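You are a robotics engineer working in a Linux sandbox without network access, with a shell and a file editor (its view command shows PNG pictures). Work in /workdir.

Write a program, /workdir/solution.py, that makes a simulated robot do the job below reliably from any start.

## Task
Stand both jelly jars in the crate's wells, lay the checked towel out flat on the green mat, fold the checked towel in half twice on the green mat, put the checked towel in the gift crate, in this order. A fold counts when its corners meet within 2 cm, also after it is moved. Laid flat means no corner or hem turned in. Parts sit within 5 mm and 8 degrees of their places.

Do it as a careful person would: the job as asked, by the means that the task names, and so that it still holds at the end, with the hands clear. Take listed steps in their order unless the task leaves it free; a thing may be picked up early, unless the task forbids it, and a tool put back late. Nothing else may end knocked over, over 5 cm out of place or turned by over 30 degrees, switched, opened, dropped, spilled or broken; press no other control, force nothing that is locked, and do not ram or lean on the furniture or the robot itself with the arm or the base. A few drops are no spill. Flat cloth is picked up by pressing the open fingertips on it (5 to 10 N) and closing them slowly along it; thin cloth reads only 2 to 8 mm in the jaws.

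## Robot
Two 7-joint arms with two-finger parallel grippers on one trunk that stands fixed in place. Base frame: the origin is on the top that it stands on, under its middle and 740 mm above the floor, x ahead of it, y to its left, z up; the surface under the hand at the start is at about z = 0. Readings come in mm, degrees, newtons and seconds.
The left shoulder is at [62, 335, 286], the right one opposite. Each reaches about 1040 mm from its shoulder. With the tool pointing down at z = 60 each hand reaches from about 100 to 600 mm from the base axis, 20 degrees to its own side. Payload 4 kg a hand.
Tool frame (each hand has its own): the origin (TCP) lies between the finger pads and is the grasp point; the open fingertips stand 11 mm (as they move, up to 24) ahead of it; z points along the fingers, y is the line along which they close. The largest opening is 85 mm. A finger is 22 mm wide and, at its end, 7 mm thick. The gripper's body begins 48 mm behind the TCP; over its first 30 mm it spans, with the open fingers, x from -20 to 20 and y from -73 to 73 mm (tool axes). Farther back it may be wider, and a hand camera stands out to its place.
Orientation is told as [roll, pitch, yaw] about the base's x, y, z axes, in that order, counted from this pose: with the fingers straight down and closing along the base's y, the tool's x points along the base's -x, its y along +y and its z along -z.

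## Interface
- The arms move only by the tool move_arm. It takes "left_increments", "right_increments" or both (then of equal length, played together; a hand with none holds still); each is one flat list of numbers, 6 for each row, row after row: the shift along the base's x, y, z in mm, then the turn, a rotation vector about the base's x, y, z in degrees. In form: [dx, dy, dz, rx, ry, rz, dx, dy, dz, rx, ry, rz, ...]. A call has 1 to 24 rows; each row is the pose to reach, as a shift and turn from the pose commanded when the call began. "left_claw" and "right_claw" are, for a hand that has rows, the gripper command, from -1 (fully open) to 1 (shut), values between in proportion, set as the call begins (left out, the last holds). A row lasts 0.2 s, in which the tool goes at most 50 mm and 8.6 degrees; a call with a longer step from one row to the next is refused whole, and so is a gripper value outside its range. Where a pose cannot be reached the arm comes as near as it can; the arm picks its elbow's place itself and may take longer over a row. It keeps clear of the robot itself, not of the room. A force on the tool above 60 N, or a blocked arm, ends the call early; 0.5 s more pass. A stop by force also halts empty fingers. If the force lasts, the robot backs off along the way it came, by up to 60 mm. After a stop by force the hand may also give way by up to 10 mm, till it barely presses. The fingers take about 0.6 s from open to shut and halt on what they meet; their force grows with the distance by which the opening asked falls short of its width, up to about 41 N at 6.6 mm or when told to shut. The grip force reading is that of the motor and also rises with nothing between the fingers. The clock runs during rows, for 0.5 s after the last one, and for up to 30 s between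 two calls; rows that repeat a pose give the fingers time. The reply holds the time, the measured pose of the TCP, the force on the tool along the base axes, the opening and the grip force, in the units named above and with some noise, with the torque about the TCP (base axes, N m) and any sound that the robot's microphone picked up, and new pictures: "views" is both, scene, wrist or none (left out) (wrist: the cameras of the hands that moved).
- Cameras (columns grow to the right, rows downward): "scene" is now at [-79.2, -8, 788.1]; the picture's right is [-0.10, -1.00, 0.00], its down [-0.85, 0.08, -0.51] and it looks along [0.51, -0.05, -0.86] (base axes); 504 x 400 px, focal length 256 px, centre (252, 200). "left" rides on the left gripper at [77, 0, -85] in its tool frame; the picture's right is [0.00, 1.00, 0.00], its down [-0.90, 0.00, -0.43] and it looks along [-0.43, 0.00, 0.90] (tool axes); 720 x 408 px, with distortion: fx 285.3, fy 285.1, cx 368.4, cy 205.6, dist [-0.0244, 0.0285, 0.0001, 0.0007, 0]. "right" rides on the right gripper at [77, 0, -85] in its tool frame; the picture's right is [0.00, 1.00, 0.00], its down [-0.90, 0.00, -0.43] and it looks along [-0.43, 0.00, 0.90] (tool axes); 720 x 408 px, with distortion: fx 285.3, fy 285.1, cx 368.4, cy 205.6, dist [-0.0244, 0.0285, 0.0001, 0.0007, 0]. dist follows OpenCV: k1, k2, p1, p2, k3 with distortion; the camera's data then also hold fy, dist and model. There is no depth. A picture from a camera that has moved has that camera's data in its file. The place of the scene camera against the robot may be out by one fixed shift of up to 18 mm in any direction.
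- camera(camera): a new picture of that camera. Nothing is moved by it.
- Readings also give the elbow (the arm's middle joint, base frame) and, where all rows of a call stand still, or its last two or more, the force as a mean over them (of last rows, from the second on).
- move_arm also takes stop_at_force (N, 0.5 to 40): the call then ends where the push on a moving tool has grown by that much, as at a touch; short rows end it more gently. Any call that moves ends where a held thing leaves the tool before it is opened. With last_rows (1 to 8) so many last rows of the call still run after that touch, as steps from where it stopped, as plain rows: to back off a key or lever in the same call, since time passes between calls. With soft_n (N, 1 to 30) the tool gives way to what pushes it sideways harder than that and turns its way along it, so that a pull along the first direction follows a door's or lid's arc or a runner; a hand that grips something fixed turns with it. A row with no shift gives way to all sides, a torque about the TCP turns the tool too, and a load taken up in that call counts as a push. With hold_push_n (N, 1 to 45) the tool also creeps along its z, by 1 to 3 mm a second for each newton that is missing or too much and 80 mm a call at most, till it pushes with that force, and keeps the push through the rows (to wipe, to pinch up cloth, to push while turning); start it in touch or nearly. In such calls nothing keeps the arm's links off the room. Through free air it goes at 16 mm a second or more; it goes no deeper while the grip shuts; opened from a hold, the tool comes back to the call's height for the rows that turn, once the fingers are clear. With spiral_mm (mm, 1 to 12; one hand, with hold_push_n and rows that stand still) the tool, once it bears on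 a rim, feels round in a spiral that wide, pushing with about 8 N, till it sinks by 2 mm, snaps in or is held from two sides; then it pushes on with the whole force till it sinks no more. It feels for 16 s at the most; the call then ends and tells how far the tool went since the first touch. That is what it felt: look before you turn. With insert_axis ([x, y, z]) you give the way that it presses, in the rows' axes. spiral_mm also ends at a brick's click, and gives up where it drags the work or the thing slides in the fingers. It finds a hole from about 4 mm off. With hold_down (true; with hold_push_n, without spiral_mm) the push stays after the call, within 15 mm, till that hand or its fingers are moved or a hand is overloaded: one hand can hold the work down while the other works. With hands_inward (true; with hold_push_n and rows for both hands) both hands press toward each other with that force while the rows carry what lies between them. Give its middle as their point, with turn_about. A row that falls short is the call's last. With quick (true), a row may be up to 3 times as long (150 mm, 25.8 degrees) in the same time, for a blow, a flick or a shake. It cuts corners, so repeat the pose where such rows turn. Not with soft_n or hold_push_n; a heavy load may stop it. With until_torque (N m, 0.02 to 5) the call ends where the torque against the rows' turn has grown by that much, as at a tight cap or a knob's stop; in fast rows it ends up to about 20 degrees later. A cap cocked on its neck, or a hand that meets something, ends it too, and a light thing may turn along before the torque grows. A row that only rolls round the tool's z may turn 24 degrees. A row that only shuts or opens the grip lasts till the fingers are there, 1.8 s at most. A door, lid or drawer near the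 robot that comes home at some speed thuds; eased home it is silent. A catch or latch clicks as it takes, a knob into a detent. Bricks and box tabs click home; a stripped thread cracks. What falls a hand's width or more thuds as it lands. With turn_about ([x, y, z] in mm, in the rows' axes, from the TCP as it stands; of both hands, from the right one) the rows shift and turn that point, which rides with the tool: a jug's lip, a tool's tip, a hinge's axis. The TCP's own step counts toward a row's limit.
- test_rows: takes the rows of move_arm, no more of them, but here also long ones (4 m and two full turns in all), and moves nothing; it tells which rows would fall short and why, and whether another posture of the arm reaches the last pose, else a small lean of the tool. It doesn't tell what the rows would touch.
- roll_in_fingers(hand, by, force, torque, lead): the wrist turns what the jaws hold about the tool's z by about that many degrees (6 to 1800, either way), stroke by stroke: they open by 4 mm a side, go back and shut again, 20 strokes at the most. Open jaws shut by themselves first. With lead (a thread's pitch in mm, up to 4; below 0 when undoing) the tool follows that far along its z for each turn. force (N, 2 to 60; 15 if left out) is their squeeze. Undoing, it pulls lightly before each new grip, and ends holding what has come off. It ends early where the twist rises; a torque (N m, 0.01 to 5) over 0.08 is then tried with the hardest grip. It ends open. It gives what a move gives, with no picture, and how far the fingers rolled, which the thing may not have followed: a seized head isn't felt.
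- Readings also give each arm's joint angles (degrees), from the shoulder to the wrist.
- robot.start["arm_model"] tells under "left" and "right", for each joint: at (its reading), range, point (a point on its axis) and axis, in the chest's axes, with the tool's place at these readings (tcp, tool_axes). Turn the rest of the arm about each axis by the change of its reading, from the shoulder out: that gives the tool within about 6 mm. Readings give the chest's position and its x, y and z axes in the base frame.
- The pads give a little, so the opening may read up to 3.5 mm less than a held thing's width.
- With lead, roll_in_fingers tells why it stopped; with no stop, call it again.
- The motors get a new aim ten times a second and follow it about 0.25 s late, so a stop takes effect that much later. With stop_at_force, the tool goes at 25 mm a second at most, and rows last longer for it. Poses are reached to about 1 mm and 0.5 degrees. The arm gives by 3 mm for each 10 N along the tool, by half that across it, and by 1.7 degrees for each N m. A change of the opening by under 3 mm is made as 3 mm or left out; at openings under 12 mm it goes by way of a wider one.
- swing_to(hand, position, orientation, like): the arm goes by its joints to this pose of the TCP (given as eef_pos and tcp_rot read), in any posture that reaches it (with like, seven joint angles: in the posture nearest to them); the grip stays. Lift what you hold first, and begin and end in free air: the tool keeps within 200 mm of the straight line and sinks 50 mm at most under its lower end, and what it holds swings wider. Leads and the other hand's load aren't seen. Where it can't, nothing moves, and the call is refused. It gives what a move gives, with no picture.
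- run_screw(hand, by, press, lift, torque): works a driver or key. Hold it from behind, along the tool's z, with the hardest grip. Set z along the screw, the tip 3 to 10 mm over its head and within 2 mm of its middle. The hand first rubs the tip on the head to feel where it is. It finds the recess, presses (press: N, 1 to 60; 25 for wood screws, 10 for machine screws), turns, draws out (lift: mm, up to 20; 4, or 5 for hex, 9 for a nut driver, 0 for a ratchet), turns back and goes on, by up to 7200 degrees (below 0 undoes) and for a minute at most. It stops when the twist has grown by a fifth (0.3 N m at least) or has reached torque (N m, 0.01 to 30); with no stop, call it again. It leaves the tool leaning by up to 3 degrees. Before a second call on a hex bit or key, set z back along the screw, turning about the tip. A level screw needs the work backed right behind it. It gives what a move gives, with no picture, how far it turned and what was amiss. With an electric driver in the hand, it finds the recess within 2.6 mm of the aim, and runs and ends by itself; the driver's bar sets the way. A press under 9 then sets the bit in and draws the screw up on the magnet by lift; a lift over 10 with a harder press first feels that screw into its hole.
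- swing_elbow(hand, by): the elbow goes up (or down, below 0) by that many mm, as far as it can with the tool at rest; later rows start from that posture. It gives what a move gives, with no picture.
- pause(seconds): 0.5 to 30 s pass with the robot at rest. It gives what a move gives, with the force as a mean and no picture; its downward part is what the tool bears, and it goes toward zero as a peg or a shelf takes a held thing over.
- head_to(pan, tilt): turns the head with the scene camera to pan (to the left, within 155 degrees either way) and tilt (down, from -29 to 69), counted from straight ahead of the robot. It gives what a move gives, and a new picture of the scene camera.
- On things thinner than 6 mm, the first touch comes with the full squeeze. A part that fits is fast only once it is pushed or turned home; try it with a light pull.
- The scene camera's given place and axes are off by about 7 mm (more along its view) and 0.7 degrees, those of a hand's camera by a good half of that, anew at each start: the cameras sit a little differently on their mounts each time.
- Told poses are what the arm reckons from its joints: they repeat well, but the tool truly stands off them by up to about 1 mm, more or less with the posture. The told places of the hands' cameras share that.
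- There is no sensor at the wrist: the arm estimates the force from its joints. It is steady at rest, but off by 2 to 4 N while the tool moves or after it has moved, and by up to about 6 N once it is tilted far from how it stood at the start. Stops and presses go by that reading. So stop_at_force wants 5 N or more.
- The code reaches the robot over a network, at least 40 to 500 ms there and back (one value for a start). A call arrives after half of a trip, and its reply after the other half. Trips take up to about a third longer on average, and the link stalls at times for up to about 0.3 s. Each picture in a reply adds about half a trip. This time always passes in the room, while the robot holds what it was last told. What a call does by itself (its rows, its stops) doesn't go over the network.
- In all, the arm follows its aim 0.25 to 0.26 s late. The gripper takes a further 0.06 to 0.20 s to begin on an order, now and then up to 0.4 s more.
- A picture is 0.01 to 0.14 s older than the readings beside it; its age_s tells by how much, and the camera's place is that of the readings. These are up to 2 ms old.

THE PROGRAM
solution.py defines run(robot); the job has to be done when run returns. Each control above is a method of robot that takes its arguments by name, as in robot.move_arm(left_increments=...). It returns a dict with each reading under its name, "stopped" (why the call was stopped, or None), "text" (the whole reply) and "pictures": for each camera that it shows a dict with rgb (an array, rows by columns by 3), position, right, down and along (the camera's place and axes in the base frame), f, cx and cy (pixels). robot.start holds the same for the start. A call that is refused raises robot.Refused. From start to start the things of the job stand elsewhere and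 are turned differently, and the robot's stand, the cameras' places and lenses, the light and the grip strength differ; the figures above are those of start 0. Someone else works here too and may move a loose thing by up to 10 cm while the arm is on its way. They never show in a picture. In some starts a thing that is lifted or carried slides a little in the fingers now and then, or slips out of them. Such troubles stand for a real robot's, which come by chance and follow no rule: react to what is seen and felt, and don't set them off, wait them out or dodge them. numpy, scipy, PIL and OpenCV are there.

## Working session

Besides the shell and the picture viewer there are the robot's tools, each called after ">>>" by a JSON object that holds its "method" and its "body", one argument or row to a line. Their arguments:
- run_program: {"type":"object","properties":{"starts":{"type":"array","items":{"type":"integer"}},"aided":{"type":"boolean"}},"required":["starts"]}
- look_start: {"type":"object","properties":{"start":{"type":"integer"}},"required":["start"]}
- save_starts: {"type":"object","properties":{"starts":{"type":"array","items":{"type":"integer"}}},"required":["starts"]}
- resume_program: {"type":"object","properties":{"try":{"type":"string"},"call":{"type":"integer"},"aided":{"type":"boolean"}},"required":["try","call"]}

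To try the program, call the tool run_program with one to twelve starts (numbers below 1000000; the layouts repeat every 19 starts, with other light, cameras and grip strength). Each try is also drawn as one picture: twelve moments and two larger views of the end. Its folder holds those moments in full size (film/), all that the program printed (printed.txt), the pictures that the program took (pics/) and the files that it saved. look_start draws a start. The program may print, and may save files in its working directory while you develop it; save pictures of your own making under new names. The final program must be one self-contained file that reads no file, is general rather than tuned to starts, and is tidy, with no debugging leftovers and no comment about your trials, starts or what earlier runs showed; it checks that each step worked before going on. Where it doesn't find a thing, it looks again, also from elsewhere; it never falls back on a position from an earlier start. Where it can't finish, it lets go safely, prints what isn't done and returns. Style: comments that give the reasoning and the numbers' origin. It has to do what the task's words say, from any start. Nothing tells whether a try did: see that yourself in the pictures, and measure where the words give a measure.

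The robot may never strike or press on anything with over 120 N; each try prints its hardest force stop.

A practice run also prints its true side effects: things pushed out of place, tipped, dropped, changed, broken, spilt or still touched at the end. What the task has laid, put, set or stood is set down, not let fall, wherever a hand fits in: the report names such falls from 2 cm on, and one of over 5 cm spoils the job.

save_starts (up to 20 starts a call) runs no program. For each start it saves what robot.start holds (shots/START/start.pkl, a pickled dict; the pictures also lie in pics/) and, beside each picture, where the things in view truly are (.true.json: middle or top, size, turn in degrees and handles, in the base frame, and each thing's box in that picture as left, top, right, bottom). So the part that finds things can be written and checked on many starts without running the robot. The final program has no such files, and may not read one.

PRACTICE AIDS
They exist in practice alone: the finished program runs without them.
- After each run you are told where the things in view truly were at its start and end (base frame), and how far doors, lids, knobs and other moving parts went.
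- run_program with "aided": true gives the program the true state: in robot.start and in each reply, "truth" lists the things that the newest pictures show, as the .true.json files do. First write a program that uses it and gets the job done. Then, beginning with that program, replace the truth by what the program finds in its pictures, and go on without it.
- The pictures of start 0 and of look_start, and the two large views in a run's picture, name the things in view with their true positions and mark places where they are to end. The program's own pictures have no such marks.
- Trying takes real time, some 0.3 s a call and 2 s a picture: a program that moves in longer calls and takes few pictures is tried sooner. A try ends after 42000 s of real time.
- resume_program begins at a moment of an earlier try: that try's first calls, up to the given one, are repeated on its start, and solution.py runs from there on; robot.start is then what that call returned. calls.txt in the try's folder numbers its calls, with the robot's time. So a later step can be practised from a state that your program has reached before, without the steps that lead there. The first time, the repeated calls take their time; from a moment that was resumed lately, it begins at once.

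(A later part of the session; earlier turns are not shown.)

View /workdir/view/ov0.png

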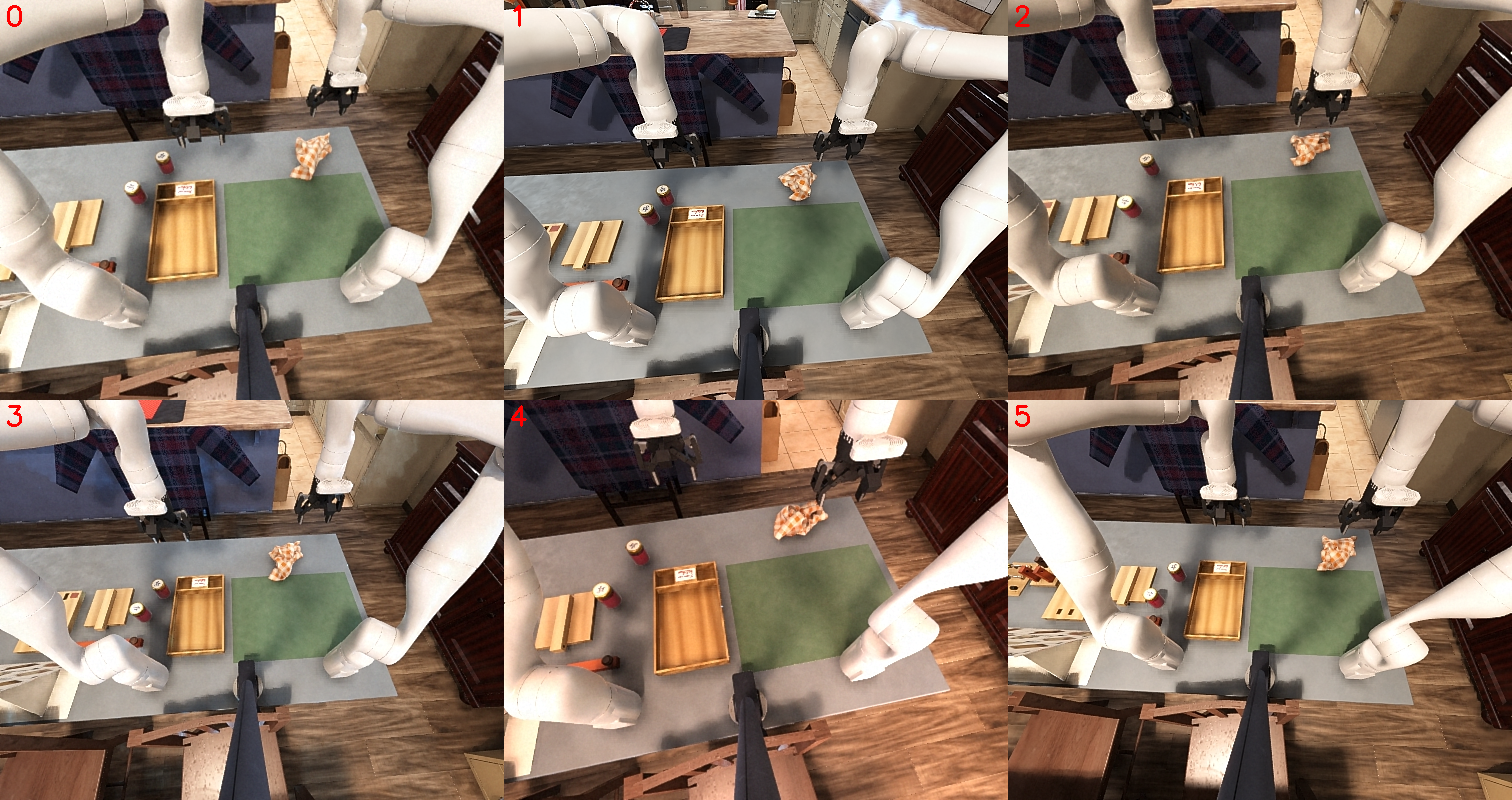

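View /workdir/view/ov6.png

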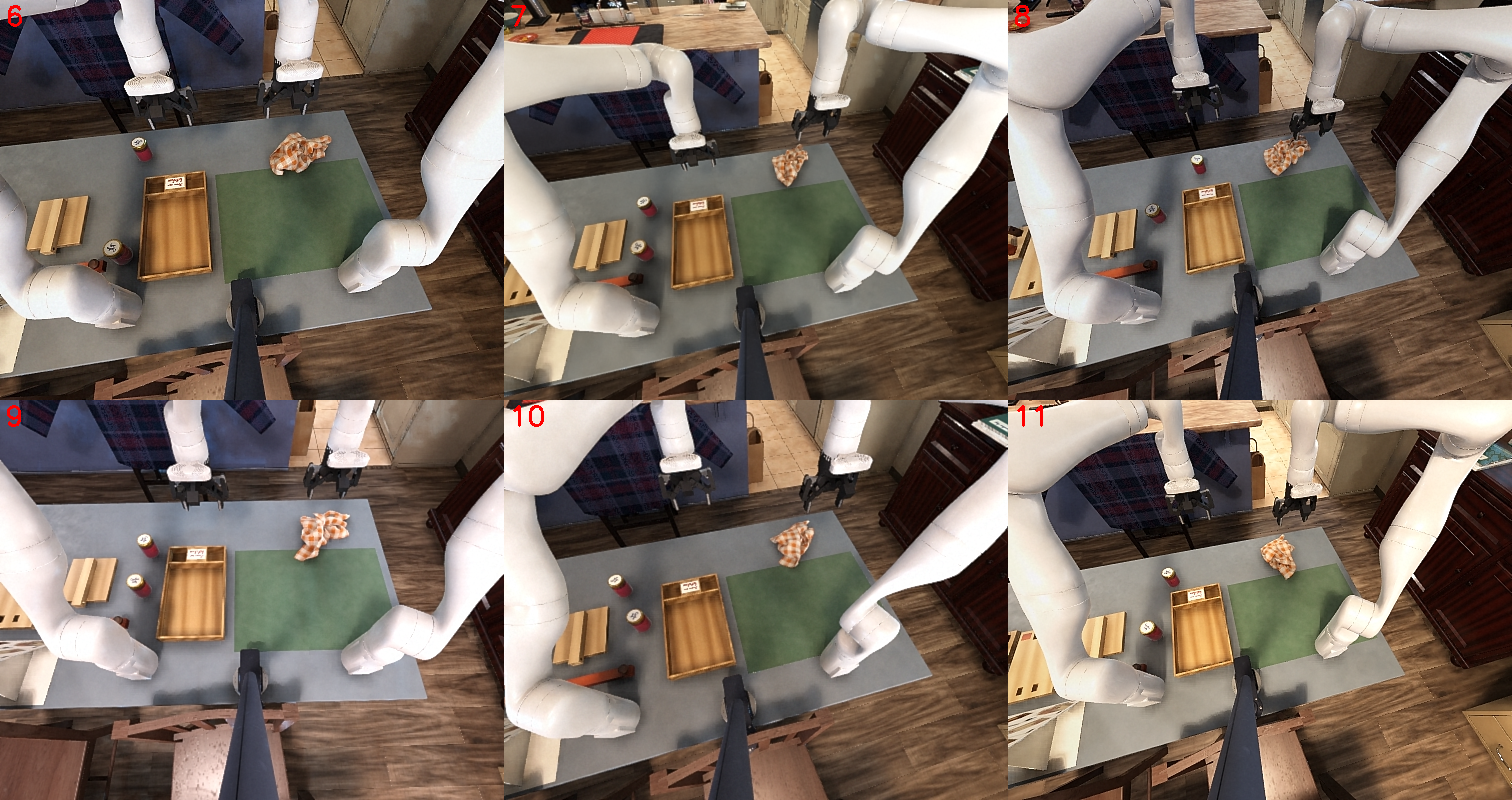

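View /workdir/view/ov12.png

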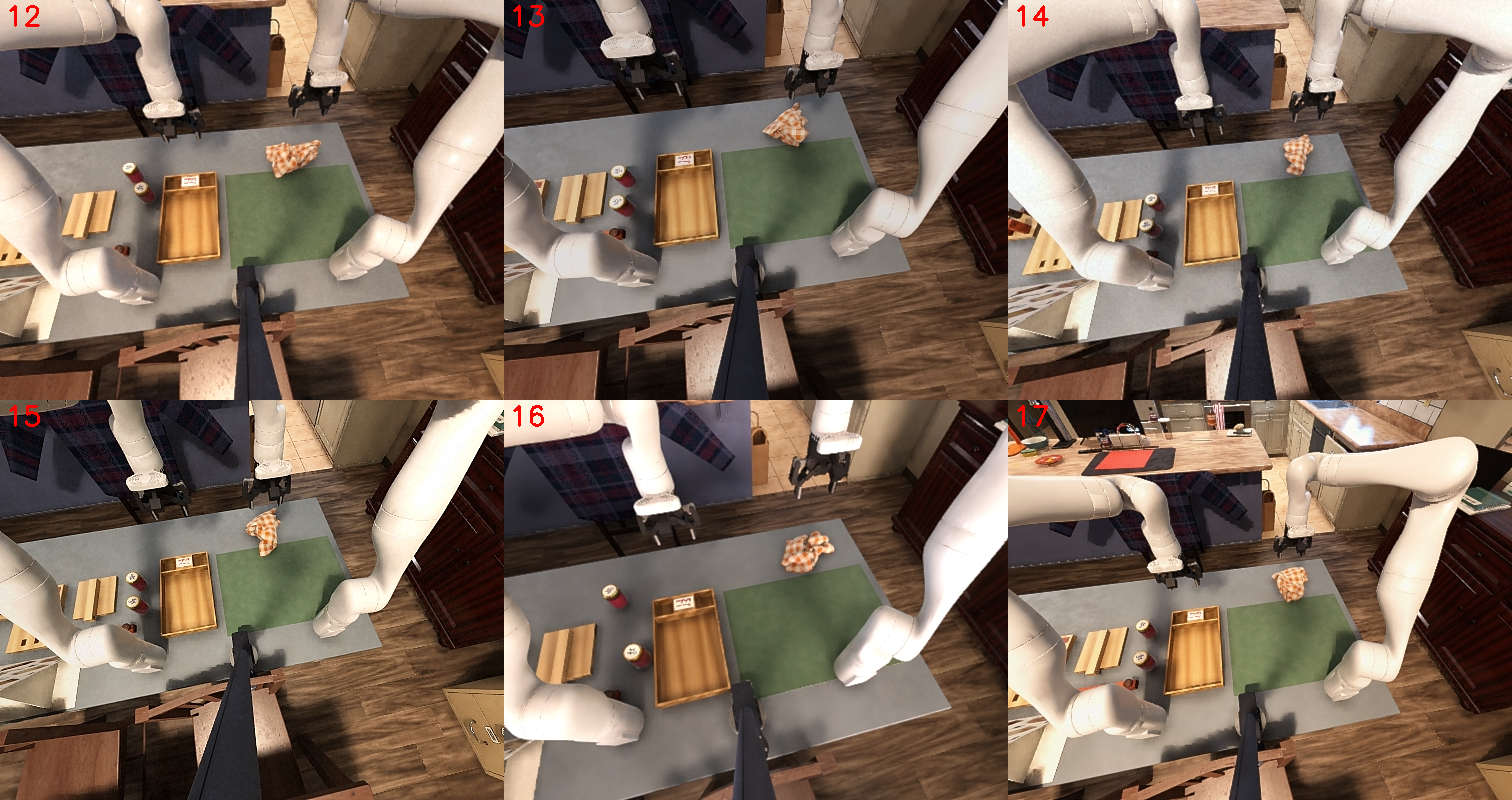

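```bash
cd /workdir; cat > dev/ov2.py <<'E'
import pickle, json, numpy as np, cv2
ims=[]
for i in range(19):
    s=pickle.load(open(f'shots/{i}/start.pkl','rb'))
    t=json.load(open(f'shots/{i}/pics/000_right.true.json'))
    p=s['pictures']['right']
    th=[x for x in t['things'] if 'towel' in x['name']][0]
    im=p['rgb']
    def pr(P):
        d=np.array(P)-p['position']; z=d@p['along']
        return np.array([p['cx']+p['f']*(d@p['right'])/z,p['cy']+p['f']*(d@p['down'])/z])
    c=pr(th['centre']); R=125
    M=np.array([[1.6,0,200-1.6*c[0]],[0,1.6,200-1.6*c[1]]])
    o=cv2.warpAffine(im,M,(400,400),flags=cv2.INTER_CUBIC)
    for k,q in enumerate(th['own_corners']):
        u=M@np.r_[pr(q),1]
        cv2.circle(o,tuple(int(v) for v in u),6,(0,0,255),1); cv2.putText(o,str(k),(int(u[0])+6,int(u[1])-6),0,0.5,(0,0,255),1)
    cv2.putText(o,str(i),(5,25),0,0.9,(255,0,0),2)
    ims.append(o)
ims.append(np.zeros_like(ims[0]))
for k in (0,12):
    g=ims[k:k+12]
    while len(g)%4: g.append(np.zeros_like(ims[0]))
    cv2.imwrite(f'view/tw{k}.png',np.vstack([np.hstack(g[j:j+4]) for j in range(0,len(g),4)])[...,::-1])
E
python3 dev/ov2.py
```

```text
(no output)
```

View /workdir/view/tw0.png

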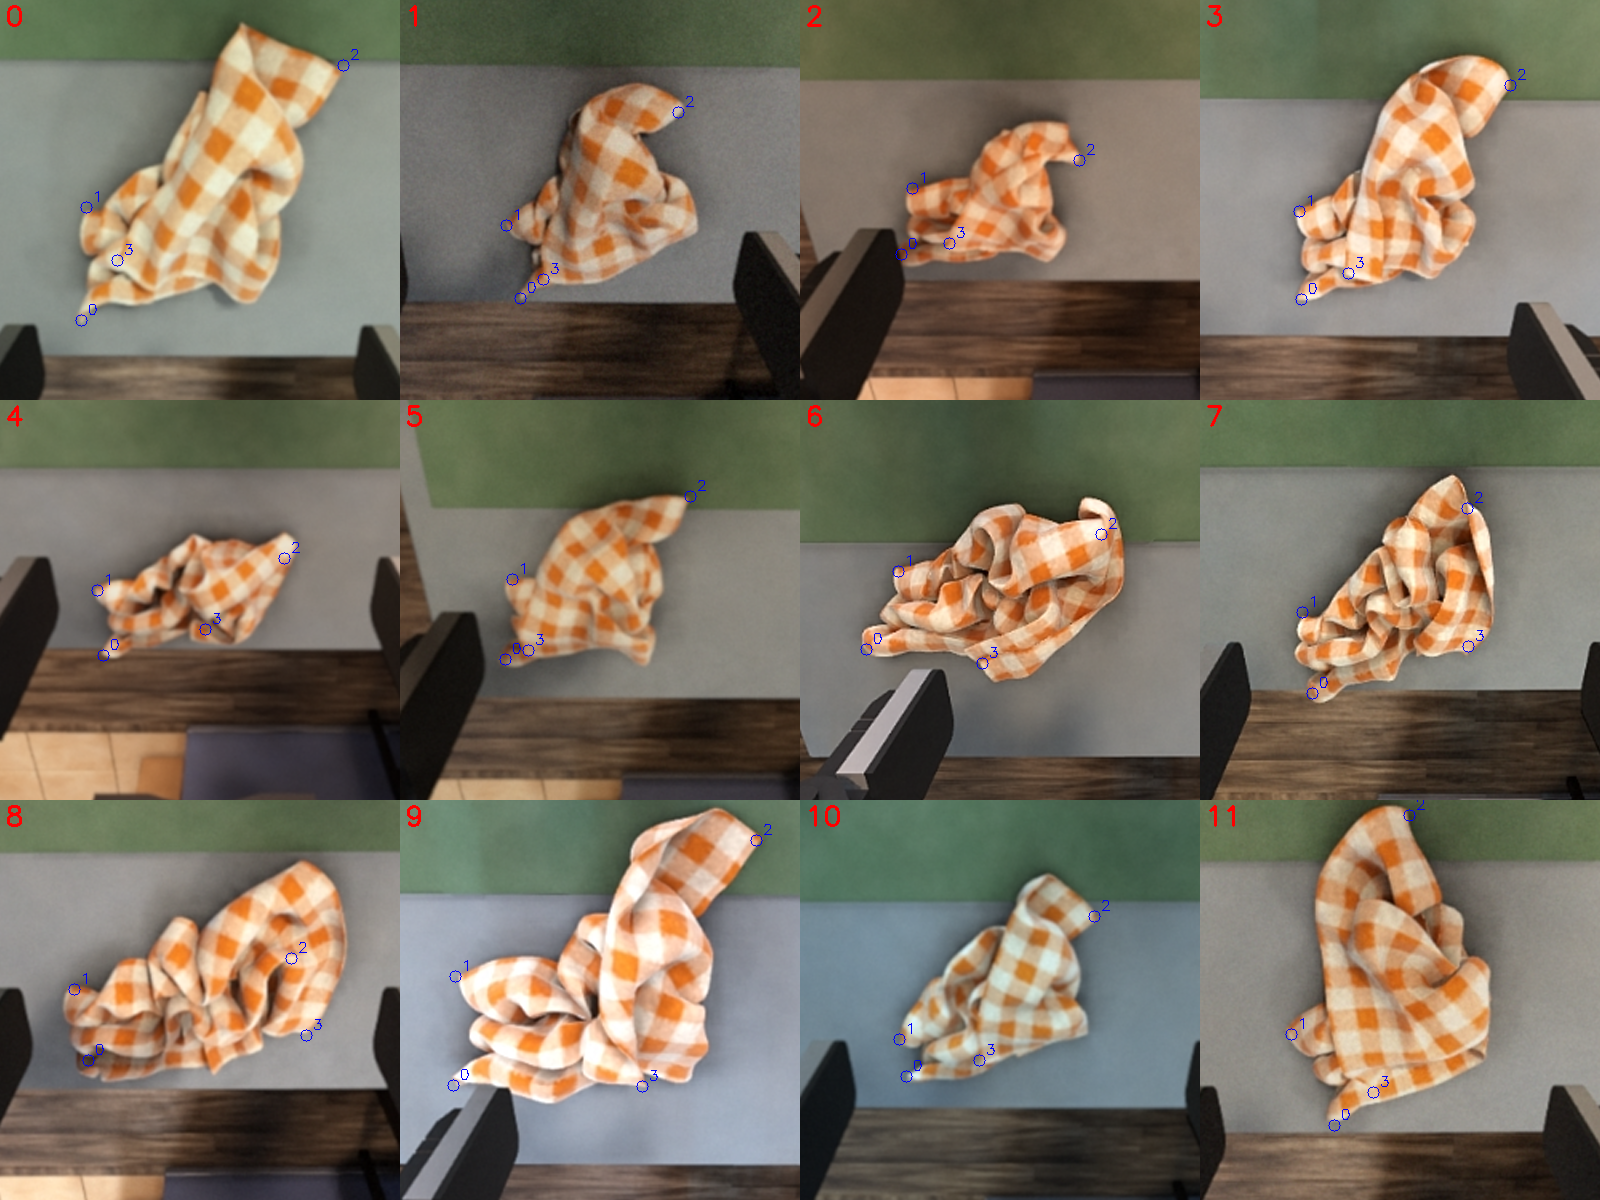

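View /workdir/view/tw12.png

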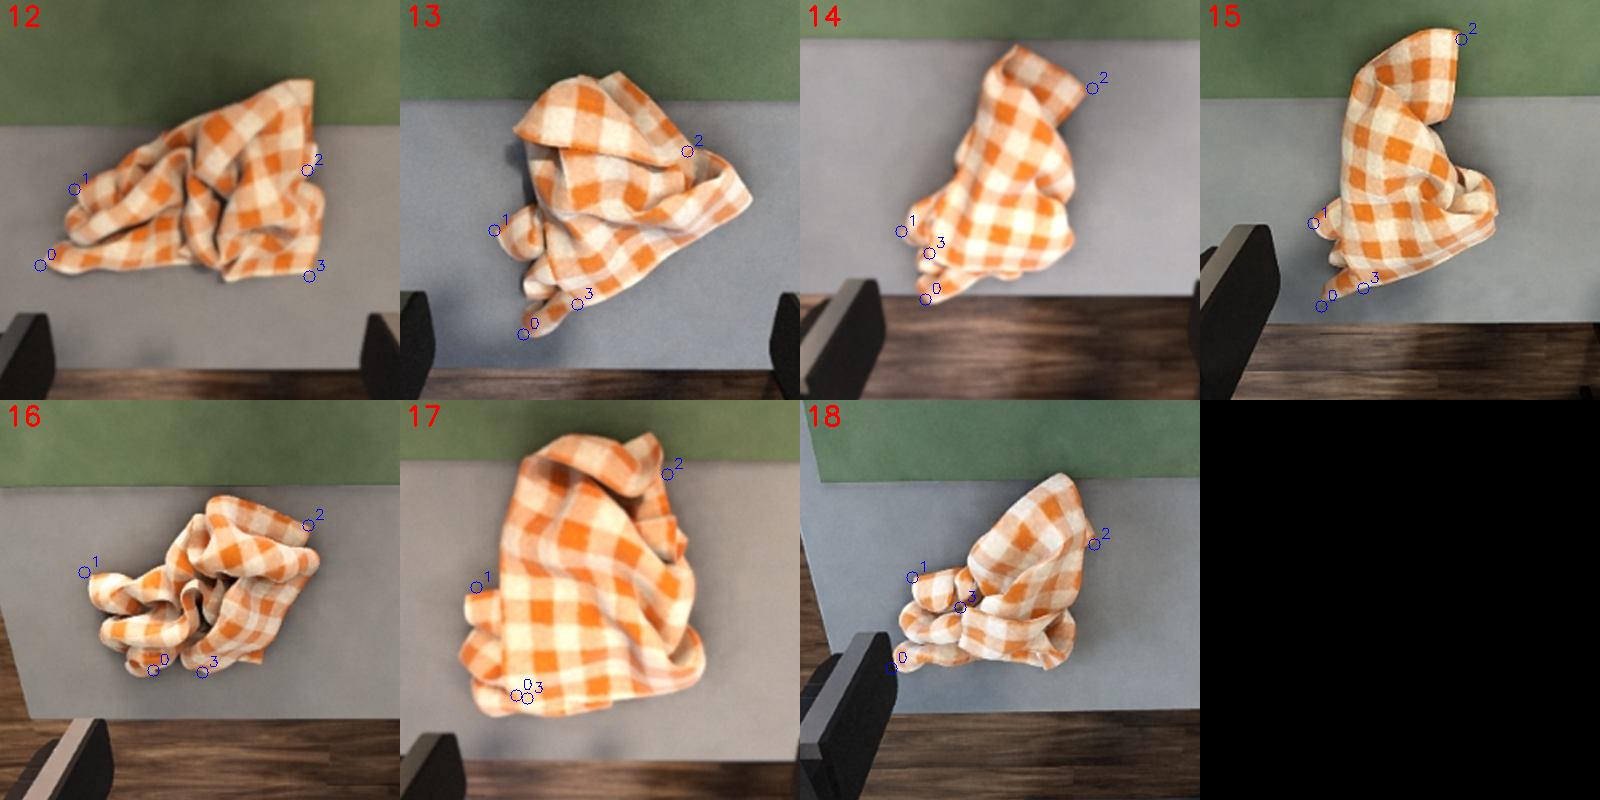

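```bash
cd /workdir; cat > dev/xlib.py <<'E'
import numpy as np, time, pickle, json
from scipy.spatial.transform import Rotation as Rot
R0=np.diag([-1.,1,-1])
def rpy(r,p,y): return Rot.from_euler('xyz',[r,p,y],degrees=True).as_matrix()@R0
def torpy(R): return Rot.from_matrix(R@R0).as_euler('xyz',degrees=True)
class B:
    def __init__(s,robot):
        s.r=robot; s.st=robot.start; s.n=0; s.log=[]
    def pos(s,h): return np.array(s.st[h+'_eef_pos'],float)
    def rot(s,h): return rpy(*s.st[h+'_tcp_rot'])
    def upd(s,st,tag=''):
        s.st=st; s.n+=1
        print(s.n,tag,'t',st['time'],st['stopped'],*[f"{h[0]}:{st[h+'_eef_pos']} {st[h+'_tcp_rot']} F{st[h+'_contact_force']} w{st[h+'_grip_width']}" for h in('left','right')], 'wall',round(time.time()%10000,1))
        return st
    def towel(s):
        for t in s.st.get('truth',[]):
            if 'towel' in t['name']: return t
    def rows(s,h,way,n):
        p0,Ra=s.pos(h),s.rot(h); out=[]; p,R=p0,Ra
        for (q,Q),k in zip(way,n):
            q=p if q is None else np.array(q,float); Q=R if Q is None else Q
            rv=Rot.from_matrix(Q@R.T).as_rotvec()
            for i in range(1,k+1):
                out.append((p+(q-p)*i/k, Rot.from_rotvec(rv*i/k).as_matrix()@R))
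            p,R=q,Q
        return out
    def path(s,paths,step=45,ang=8,claw={},tag='',hold=0,**kw):
        L=len(next(iter(paths.values()))); n=[1]*L
        for h,way in paths.items():
            p,R=s.pos(h),s.rot(h)
            for i,(q,Q) in enumerate(way):
                q=p if q is None else np.array(q,float); Q=R if Q is None else Q
                st=step[i] if isinstance(step,(list,tuple)) else step
                n[i]=max(n[i],int(np.ceil(np.linalg.norm(q-p)/st)),int(np.ceil(np.degrees(Rot.from_matrix(Q@R.T).magnitude())/ang)))
                p,R=q,Q
        rows={h:s.rows(h,w,n) for h,w in paths.items()}
        for h in rows: rows[h]+= [rows[h][-1]]*hold
        N=sum(n)+hold
        base={h:(s.pos(h),s.rot(h)) for h in paths}
        views=kw.pop('views',None)
        for a in range(0,N,24):
            args=dict(kw)
            if views and a+24>=N: args['views']=views
            for h in paths:
                p0,Ra=base[h]
                args[h+'_increments']=[float(v) for p,R in rows[h][a:a+24] for v in np.r_[p-p0,np.degrees(Rot.from_matrix(R@Ra.T).as_rotvec())]]
                if h in claw: args[h+'_claw']=claw[h]
                base[h]=rows[h][min(a+24,N)-1]
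            s.upd(s.r.move_arm(**args),tag)
            if s.st['stopped']: break
        return s.st
    def go(s,h,p=None,R=None,claw=None,**kw):
        return s.path({h:[(p,R)]},claw={} if claw is None else {h:claw},**kw)
    def cam(s,c):
        st=s.upd(s.r.camera(camera=c),'cam '+c); print('   ',s.towel()); return st['pictures'][c]
def claw_for(w): return float(np.clip(1-2*w/85,-1,1))
E
cat > dev/e1.py <<'E'
def run(robot):
    b=B(robot); print(robot.start['truth'])
    b.go('left',[470,185,160],rpy(0,0,0),views='wrist')
    b.go('left',[400,185,200],rpy(0,25,0),views='wrist')
    b.go('left',[330,185,330],rpy(0,25,0),views='wrist')
    c=np.array(b.towel()['own_corners'][2]); 
    p=c+[-2,-22,0]
    b.go('right',[p[0],p[1],120],rpy(0,0,60),claw=claw_for(40),views='wrist')
    b.go('right',[p[0],p[1],40])
    b.go('right',[p[0],p[1],0],stop_at_force=6,step=5); print(b.st['text'])
    b.go('right',claw=1,hold=5,hold_push_n=7,views='wrist'); print(b.st['text'])
    b.go('right',[p[0],p[1],150],views='both'); print(b.towel())
    b.go('right',[450,-220,600],rpy(0,-45,0),views='both'); print(b.towel()); print(b.st['text'])
    b.go('left',[350,100,300],rpy(-60,0,0),views='both'); print(b.towel())
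E
cat dev/xlib.py dev/e1.py > solution.py
```

```text
(no output)
```

>>> {"method": "run_program", "body": {
  "starts": [0],
  "aided": true
}}

```text
start 0: the program ran to its end; ended at 21 s after 10 calls; force stops 0; side effects: gift towel is still touched; picture: runs/002_start0/film.png
truly, at the start (base frame, mm): cactus jelly jar middle [569.0, 264.0, 41.0], turned -40.0 degrees; cactus jelly jar middle [441.0, 357.0, 41.0], turned 64.0 degrees; checked towel middle [578.0, -309.0, 25.0], its own corners [[684.0, -408.0, 25.0], [593.0, -399.0, 1.0], [488.0, -209.0, 1.0], [617.0, -369.0, 46.0]], 19% lying open; green mat top [285.0, -220.0, 2.0], turned 90.0 degrees; gift crate top [269.0, 185.0, 5.0], turned 90.0 degrees; gift crate middle [303.0, 185.0, 20.0], turned 90.0 degrees
truly, at the end (base frame, mm): cactus jelly jar middle [441.0, 357.0, 41.0], turned 64.0 degrees; checked towel middle [464.0, -218.0, 314.0], its own corners [[454.0, -226.0, 65.0], [462.0, -272.0, 168.0], [481.0, -220.0, 596.0], [450.0, -271.0, 325.0]], 9% lying open; green mat top [285.0, -220.0, 2.0], turned 90.0 degrees; gift crate top [269.0, 185.0, 5.0], turned 90.0 degrees; gift crate middle [303.0, 185.0, 20.0], turned 90.0 degrees
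3
right_joint angles: [-25.5, 63.7, -67.8, 106.6, 68.8, 63.1, 169.1]
right_elbow: [394.1, -500.0, 477.9]
right joints allow a turn about the tool's z of: [360.0, -10.0]
chest position: [-0.0, 0.0, 285.7]
chest axes: [[1.0, 0.0, 0.0001], [0.0, 1.0, -0.0001], [-0.0001, 0.0001, 1.0]]
head pan, tilt: [-5.7, 59.0]
8  t 14.0 None l:[330.3, 185.4, 329.1] [0.1, 25.2, 0.0] F[-1.4, 1.1, -1.1] w85.0 r:[484.6, -230.4, 146.2] [0.0, -0.1, 59.9] F[-0.7, 0.8, -0.2] w2.0 wall 264.0
{'name': 'checked towel', 'centre': [576.0, -307.0, 33.0], 'corners': [[656.0, -260.0, 29.0], [494.0, -213.0, 107.0], [457.0, -288.0, 100.0], [684.0, -409.0, 25.0]], 'top_z': 129.0, 'own_corners': [[684.0, -409.0, 25.0], [593.0, -399.0, 1.0], [494.0, -213.0, 124.0], [616.0, -368.0, 44.0]], 'lies_open': 0.19}
9  t 17.1 None l:[330.3, 185.4, 329.1] [0.1, 25.2, 0.0] F[-1.4, 1.1, -1.2] w85.0 r:[449.6, -220.0, 600.3] [0.0, -44.9, 0.1] F[2.0, 0.3, 0.2] w1.6 wall 302.5
{'name': 'checked towel', 'centre': [469.0, -214.0, 316.0], 'corners': [[556.0, -208.0, 137.0], [396.0, -138.0, 302.0], [415.0, -252.0, 341.0], [527.0, -305.0, 166.0]], 'top_z': 596.0, 'own_corners': [[458.0, -191.0, 65.0], [494.0, -317.0, 175.0], [481.0, -220.0, 596.0], [416.0, -252.0, 324.0]], 'lies_open': 0.12}
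time: 17.1
left_eef_pos: [330.3, 185.4, 329.1]
left_tcp_rot: [0.1, 25.2, 0.0]
left_contact_force: [-1.4, 1.1, -1.2]
left_torque: [-0.13, -0.18, 0.39]
left_grip_width: 85.0
left_grasp_force: 0.0
left_joint angles: [6.2, 18.3, -18.6, 87.0, -4.6, 98.6, 155.1]
left_elbow: [190.2, 322.0, 685.9]
right_eef_pos: [449.6, -220.0, 600.3]
right_tcp_rot: [0.0, -44.9, 0.1]
right_contact_force: [2.0, 0.3, 0.2]
right_torque: [-0.1, 0.08, 0.11]
right_grip_width: 1.6
right_grasp_force: 41.2
right_joint angles: [-78.4, 17.8, -136.7, 78.0, 48.3, 85.2, 132.4]
right_elbow: [69.1, -455.1, 688.0]
right joints allow a turn about the tool's z of: [320.0, -50.0]
chest position: [-0.0, 0.0, 285.7]
chest axes: [[1.0, 0.0, 0.0], [0.0, 1.0, 0.0], [0.0, 0.0, 1.0]]
head pan, tilt: [-5.7, 59.0]
10  t 20.4 None l:[350.2, 100.6, 300.5] [-60.2, -0.2, 0.2] F[-1.2, 2.7, -1.6] w85.0 r:[449.9, -220.2, 599.8] [0.0, -44.9, 0.2] F[1.8, 0.2, 0.6] w1.6 wall 334.3
{'name': 'checked towel', 'centre': [468.0, -216.0, 314.0], 'corners': [[527.0, -243.0, 156.0], [480.0, -144.0, 120.0], [396.0, -203.0, 297.0], [496.0, -283.0, 168.0]], 'top_z': 596.0, 'own_corners': [[464.0, -215.0, 65.0], [496.0, -283.0, 168.0], [481.0, -220.0, 596.0], [467.0, -264.0, 325.0]], 'lies_open': 0.1}
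```

```bash
cd /workdir; ls runs/002_start0 runs/002_start0/*; cut -c1-260 runs/002_start0/printed.txt | head -70; cat runs/002_start0/calls.txt | cut -c1-200
```

```text
runs/002_start0/calls.txt
runs/002_start0/film.png
runs/002_start0/printed.txt
runs/002_start0/solution.py

runs/002_start0:
calls.txt
film
film.png
pics
printed.txt
solution.py

runs/002_start0/film:
00_0s.png
01_7s.png
02_7s.png
03_13s.png
04_13s.png
05_14s.png
06_14s.png
07_17s.png
08_17s.png
09_20s.png
10_20s.png
11_21s.png

runs/002_start0/pics:
000_left.json
000_left.png
000_right.json
000_right.png
000_scene.json
000_scene.png
001_left.json
001_left.png
002_left.json
002_left.png
003_left.json
003_left.png
004_right.json
004_right.png
008_right.json
008_right.png
010_right.json
010_right.png
010_scene.json
010_scene.png
011_right.json
011_right.png
011_scene.json
011_scene.png
012_left.json
012_left.png
012_scene.json
012_scene.png
[{'name': 'cactus jelly jar', 'centre': [569.0, 264.0, 41.0], 'size': [56.0, 56.0, 82.0], 'yaw': -40.0, 'tilt': 0, 'foot_top_z': [0.0, 82.0]}, {'name': 'cactus jelly jar', 'centre': [441.0, 357.0, 41.0], 'size': [56.0, 56.0, 82.0], 'yaw': 64.0, 'tilt': 0, 'foo
1  t 1.8 None l:[470.4, 184.9, 159.6] [-0.1, 0.2, 0.0] F[-1.3, 2.1, -1.1] w85.0 r:[541.6, -304.4, 254.9] [0.0, -0.1, 0.1] F[0.1, 0.2, 0.1] w85.0 wall 171.2
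2  t 3.4 None l:[399.4, 185.0, 201.1] [0.2, 24.6, 0.0] F[-0.7, 3.3, -1.1] w85.0 r:[541.6, -304.5, 254.8] [0.0, 0.0, 0.1] F[-0.1, 0.0, 0.0] w85.0 wall 176.6
3  t 4.9 None l:[330.1, 185.0, 329.7] [0.1, 24.9, 0.0] F[-1.2, 0.9, -1.3] w85.0 r:[541.6, -304.4, 254.7] [0.0, 0.0, 0.1] F[0.0, 0.0, -0.1] w85.0 wall 182.8
4  t 7.3 None l:[330.2, 185.4, 329.2] [0.1, 25.1, 0.0] F[-1.3, 1.1, -1.1] w85.0 r:[485.8, -230.3, 120.2] [-0.1, -0.1, 60.1] F[2.1, -1.1, -0.4] w40.6 wall 190.7
5  t 8.6 None l:[330.2, 185.4, 329.2] [0.1, 25.1, 0.0] F[-1.3, 1.1, -1.1] w85.0 r:[486.3, -231.3, 39.6] [0.0, -0.1, 59.9] F[-0.8, -1.1, 1.6] w40.6 wall 200.2
6  t 10.3 stopped in row 5 (right hand): the force on the tool changed by as much as was asked; the commanded pose now lies on the row's line, as far along as the tool got l:[330.2, 185.4, 329.2] [0.1, 25.1, 0.0] F[-1.4, 1.2, -1.0] w85.0 r:[485.9, -231.1, 24.2
time: 10.3
left_eef_pos: [330.2, 185.4, 329.2]
left_tcp_rot: [0.1, 25.1, 0.0]
left_contact_force: [-1.4, 1.2, -1.0]
left_torque: [-0.13, -0.18, 0.37]
left_grip_width: 85.0
left_grasp_force: 0.0
left_joint angles: [6.2, 18.2, -18.6, 87.1, -4.6, 98.6, 155.1]
left_elbow: [189.1, 322.2, 685.9]
right_eef_pos: [485.9, -231.1, 24.2]
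right_tcp_rot: [0.0, -0.1, 59.9]
right_contact_force: [0.4, 0.5, 3.4]
right_torque: [-0.01, -0.03, 0.38]
right_grip_width: 40.6
right_grasp_force: 0.2
right_joint angles: [-25.3, 64.5, -67.2, 106.7, 69.5, 62.6, 168.7]
right_elbow: [397.0, -499.1, 473.0]
right joints allow a turn about the tool's z of: [360.0, -10.0]
chest position: [-0.0, 0.0, 285.7]
chest axes: [[1.0, 0.0, 0.0], [0.0, 1.0, 0.0], [0.0, 0.0, 1.0]]
head pan, tilt: [-5.7, 59.0]
stopped in row 5 (right hand): the force on the tool changed by as much as was asked; the commanded pose now lies on the row's line, as far along as the tool got
7  t 12.5 None l:[330.2, 185.4, 329.2] [0.1, 25.1, 0.0] F[-1.4, 1.1, -1.1] w85.0 r:[487.2, -231.9, 31.8] [-0.3, -0.2, 59.9] F[0.7, -2.1, 8.9] w2.0 wall 244.5
time: 12.5
left_eef_pos: [330.2, 185.4, 329.2]
left_tcp_rot: [0.1, 25.1, 0.0]
left_contact_force: [-1.4, 1.1, -1.1]
left_mean force: [-1.35, 1.11, -1.1]
left_torque: [-0.12, -0.18, 0.38]
left_grip_width: 85.0
left_grasp_force: 0.2
left_joint angles: [6.2, 18.2, -18.6, 87.1, -4.6, 98.6, 155.1]
left_elbow: [189.1, 322.2, 685.9]
right_eef_pos: [487.2, -231.9, 31.8]
right_tcp_rot: [-0.3, -0.2, 59.9]
right_contact_force: [0.7, -2.1, 8.9]
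right_mean force: [0.67, -0.86, 9.71]
right_torque: [-0.07, 0.0, 0.2]
right_grip_width: 2.0
right_grasp_force: 41.3
right_joint angles: [-25.5, 63.7, -67.8, 106.6, 68.8, 63.1, 169.1]
right_elbow: [394.1, -500.0, 477.9]
right joints allow a turn about the tool's z of: [360.0, -10.0]
chest position: [-0.0, 0.0, 285.7]
chest axes: [[1.0, 0.0, 0.0001], [0.0, 1.0, -0.0001], [-0.0001, 0.0001, 1.0]]
head pan, tilt: [-5.7, 59.0]
8  t 14.0 None l:[330.3, 185.4, 329.1] [0.1, 25.2, 0.0] F[-1.4, 1.1, -1.1] w85.0 r:[484.6, -230.4, 146.2] [0.0, -0.1, 59.9] F[-0.7, 0.8, -0.2] w2.0 wall 264.0
{'name': 'checked towel', 'centre': [576.0, -307.0, 33.0], 'corners': [[656.0, -260.0, 29.0], [494.0, -213.0, 107.0], [457.0, -288.0, 100.0], [684.0, -409.0, 25.0]], 'top_z': 129.0, 'own_corners': [[684.0, -409.0, 25.0], [593.0, -399.0, 1.0], [494.0, -213.0, 1
9  t 17.1 None l:[330.3, 185.4, 329.1] [0.1, 25.2, 0.0] F[-1.4, 1.1, -1.2] w85.0 r:[449.6, -220.0, 600.3] [0.0, -44.9, 0.1] F[2.0, 0.3, 0.2] w1.6 wall 302.5
{'name': 'checked towel', 'centre': [469.0, -214.0, 316.0], 'corners': [[556.0, -208.0, 137.0], [396.0, -138.0, 302.0], [415.0, -252.0, 341.0], [527.0, -305.0, 166.0]], 'top_z': 596.0, 'own_corners': [[458.0, -191.0, 65.0], [494.0, -317.0, 175.0], [481.0, -220
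time: 17.1
left_eef_pos: [330.3, 185.4, 329.1]
left_tcp_rot: [0.1, 25.2, 0.0]
left_contact_force: [-1.4, 1.1, -1.2]
left_torque: [-0.13, -0.18, 0.39]
left_grip_width: 85.0
left_grasp_force: 0.0
left_joint angles: [6.2, 18.3, -18.6, 87.0, -4.6, 98.6, 155.1]
left_elbow: [190.2, 322.0, 685.9]
right_eef_pos: [449.6, -220.0, 600.3]
right_tcp_rot: [0.0, -44.9, 0.1]
right_contact_force: [2.0, 0.3, 0.2]
right_torque: [-0.1, 0.08, 0.11]
1 1.8 s move_arm
2 3.4 s move_arm
3 4.9 s move_arm
4 7.3 s move_arm
5 8.6 s move_arm
6 10.3 s move_arm
7 12.5 s move_arm
8 14.0 s move_arm
9 17.1 s move_arm
10 20.4 s move_arm
```

View /workdir/runs/002_start0/film.png

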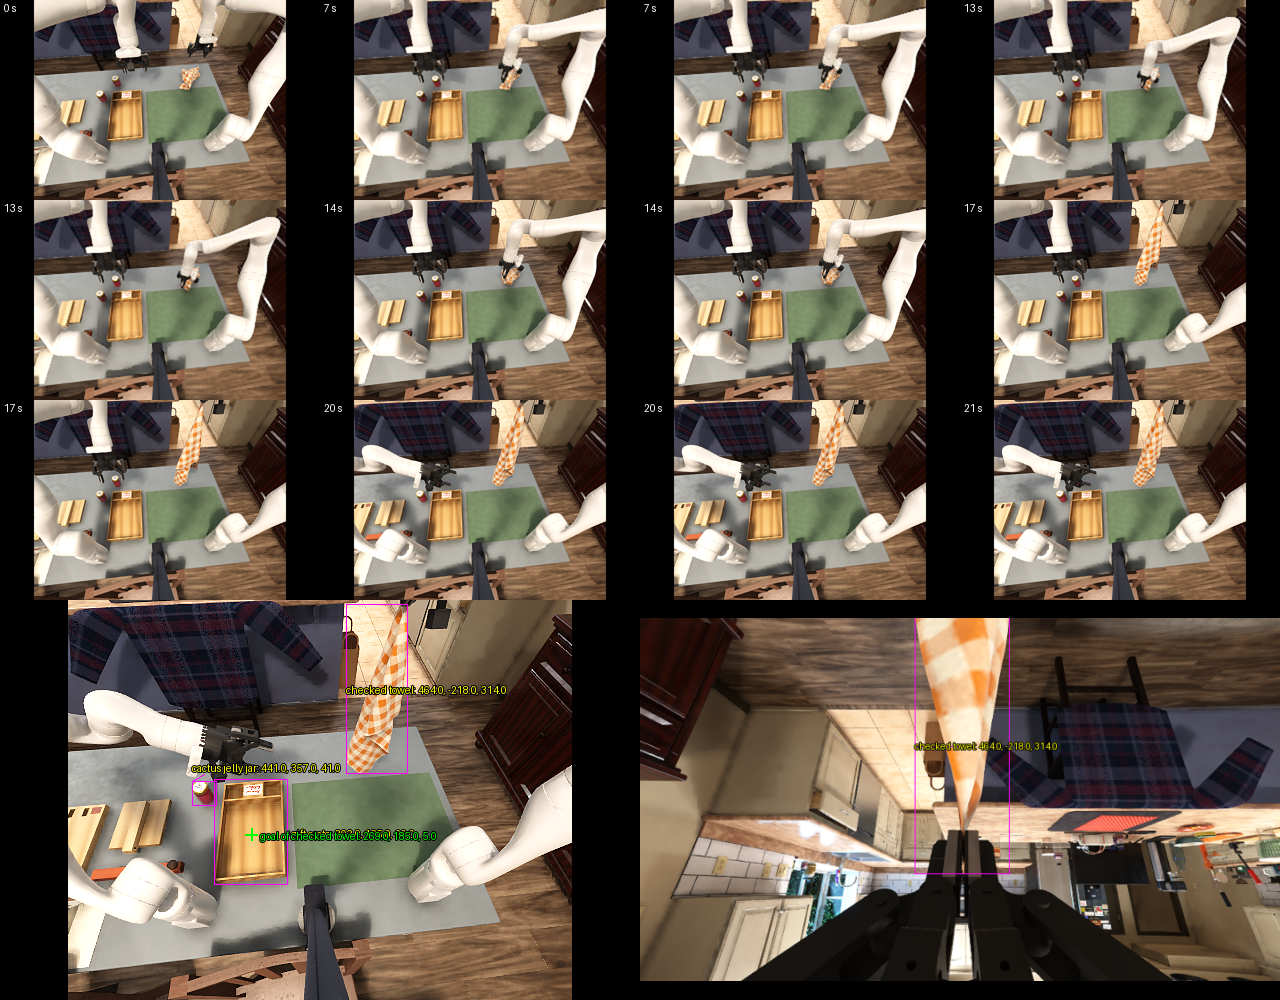

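```bash
cd /workdir; cat > dev/mont.py <<'E'
import sys, cv2, numpy as np
# usage: mont.py out cols scale files...
out,cols,sc=sys.argv[1],int(sys.argv[2]),float(sys.argv[3])
ims=[]
for f in sys.argv[4:]:
    im=cv2.imread(f); im=cv2.resize(im,None,fx=sc,fy=sc,interpolation=cv2.INTER_AREA if sc<1 else cv2.INTER_CUBIC)
    cv2.putText(im,f.split('/')[-1][:-4],(4,14),0,0.5,(0,255,255),1); ims.append(im)
H=max(i.shape[0] for i in ims); W=max(i.shape[1] for i in ims)
ims=[cv2.copyMakeBorder(i,0,H-i.shape[0],0,W-i.shape[1],0) for i in ims]
while len(ims)%cols: ims.append(np.zeros_like(ims[0]))
cv2.imwrite(out,np.vstack([np.hstack(ims[j:j+cols]) for j in range(0,len(ims),cols)]))
E
P=runs/002_start0/pics; python3 dev/mont.py view/a.png 2 1 $P/001_left.png $P/002_left.png $P/003_left.png $P/004_right.png $P/008_right.png $P/010_right.png $P/011_right.png $P/012_left.png
```

```text
(no output)
```

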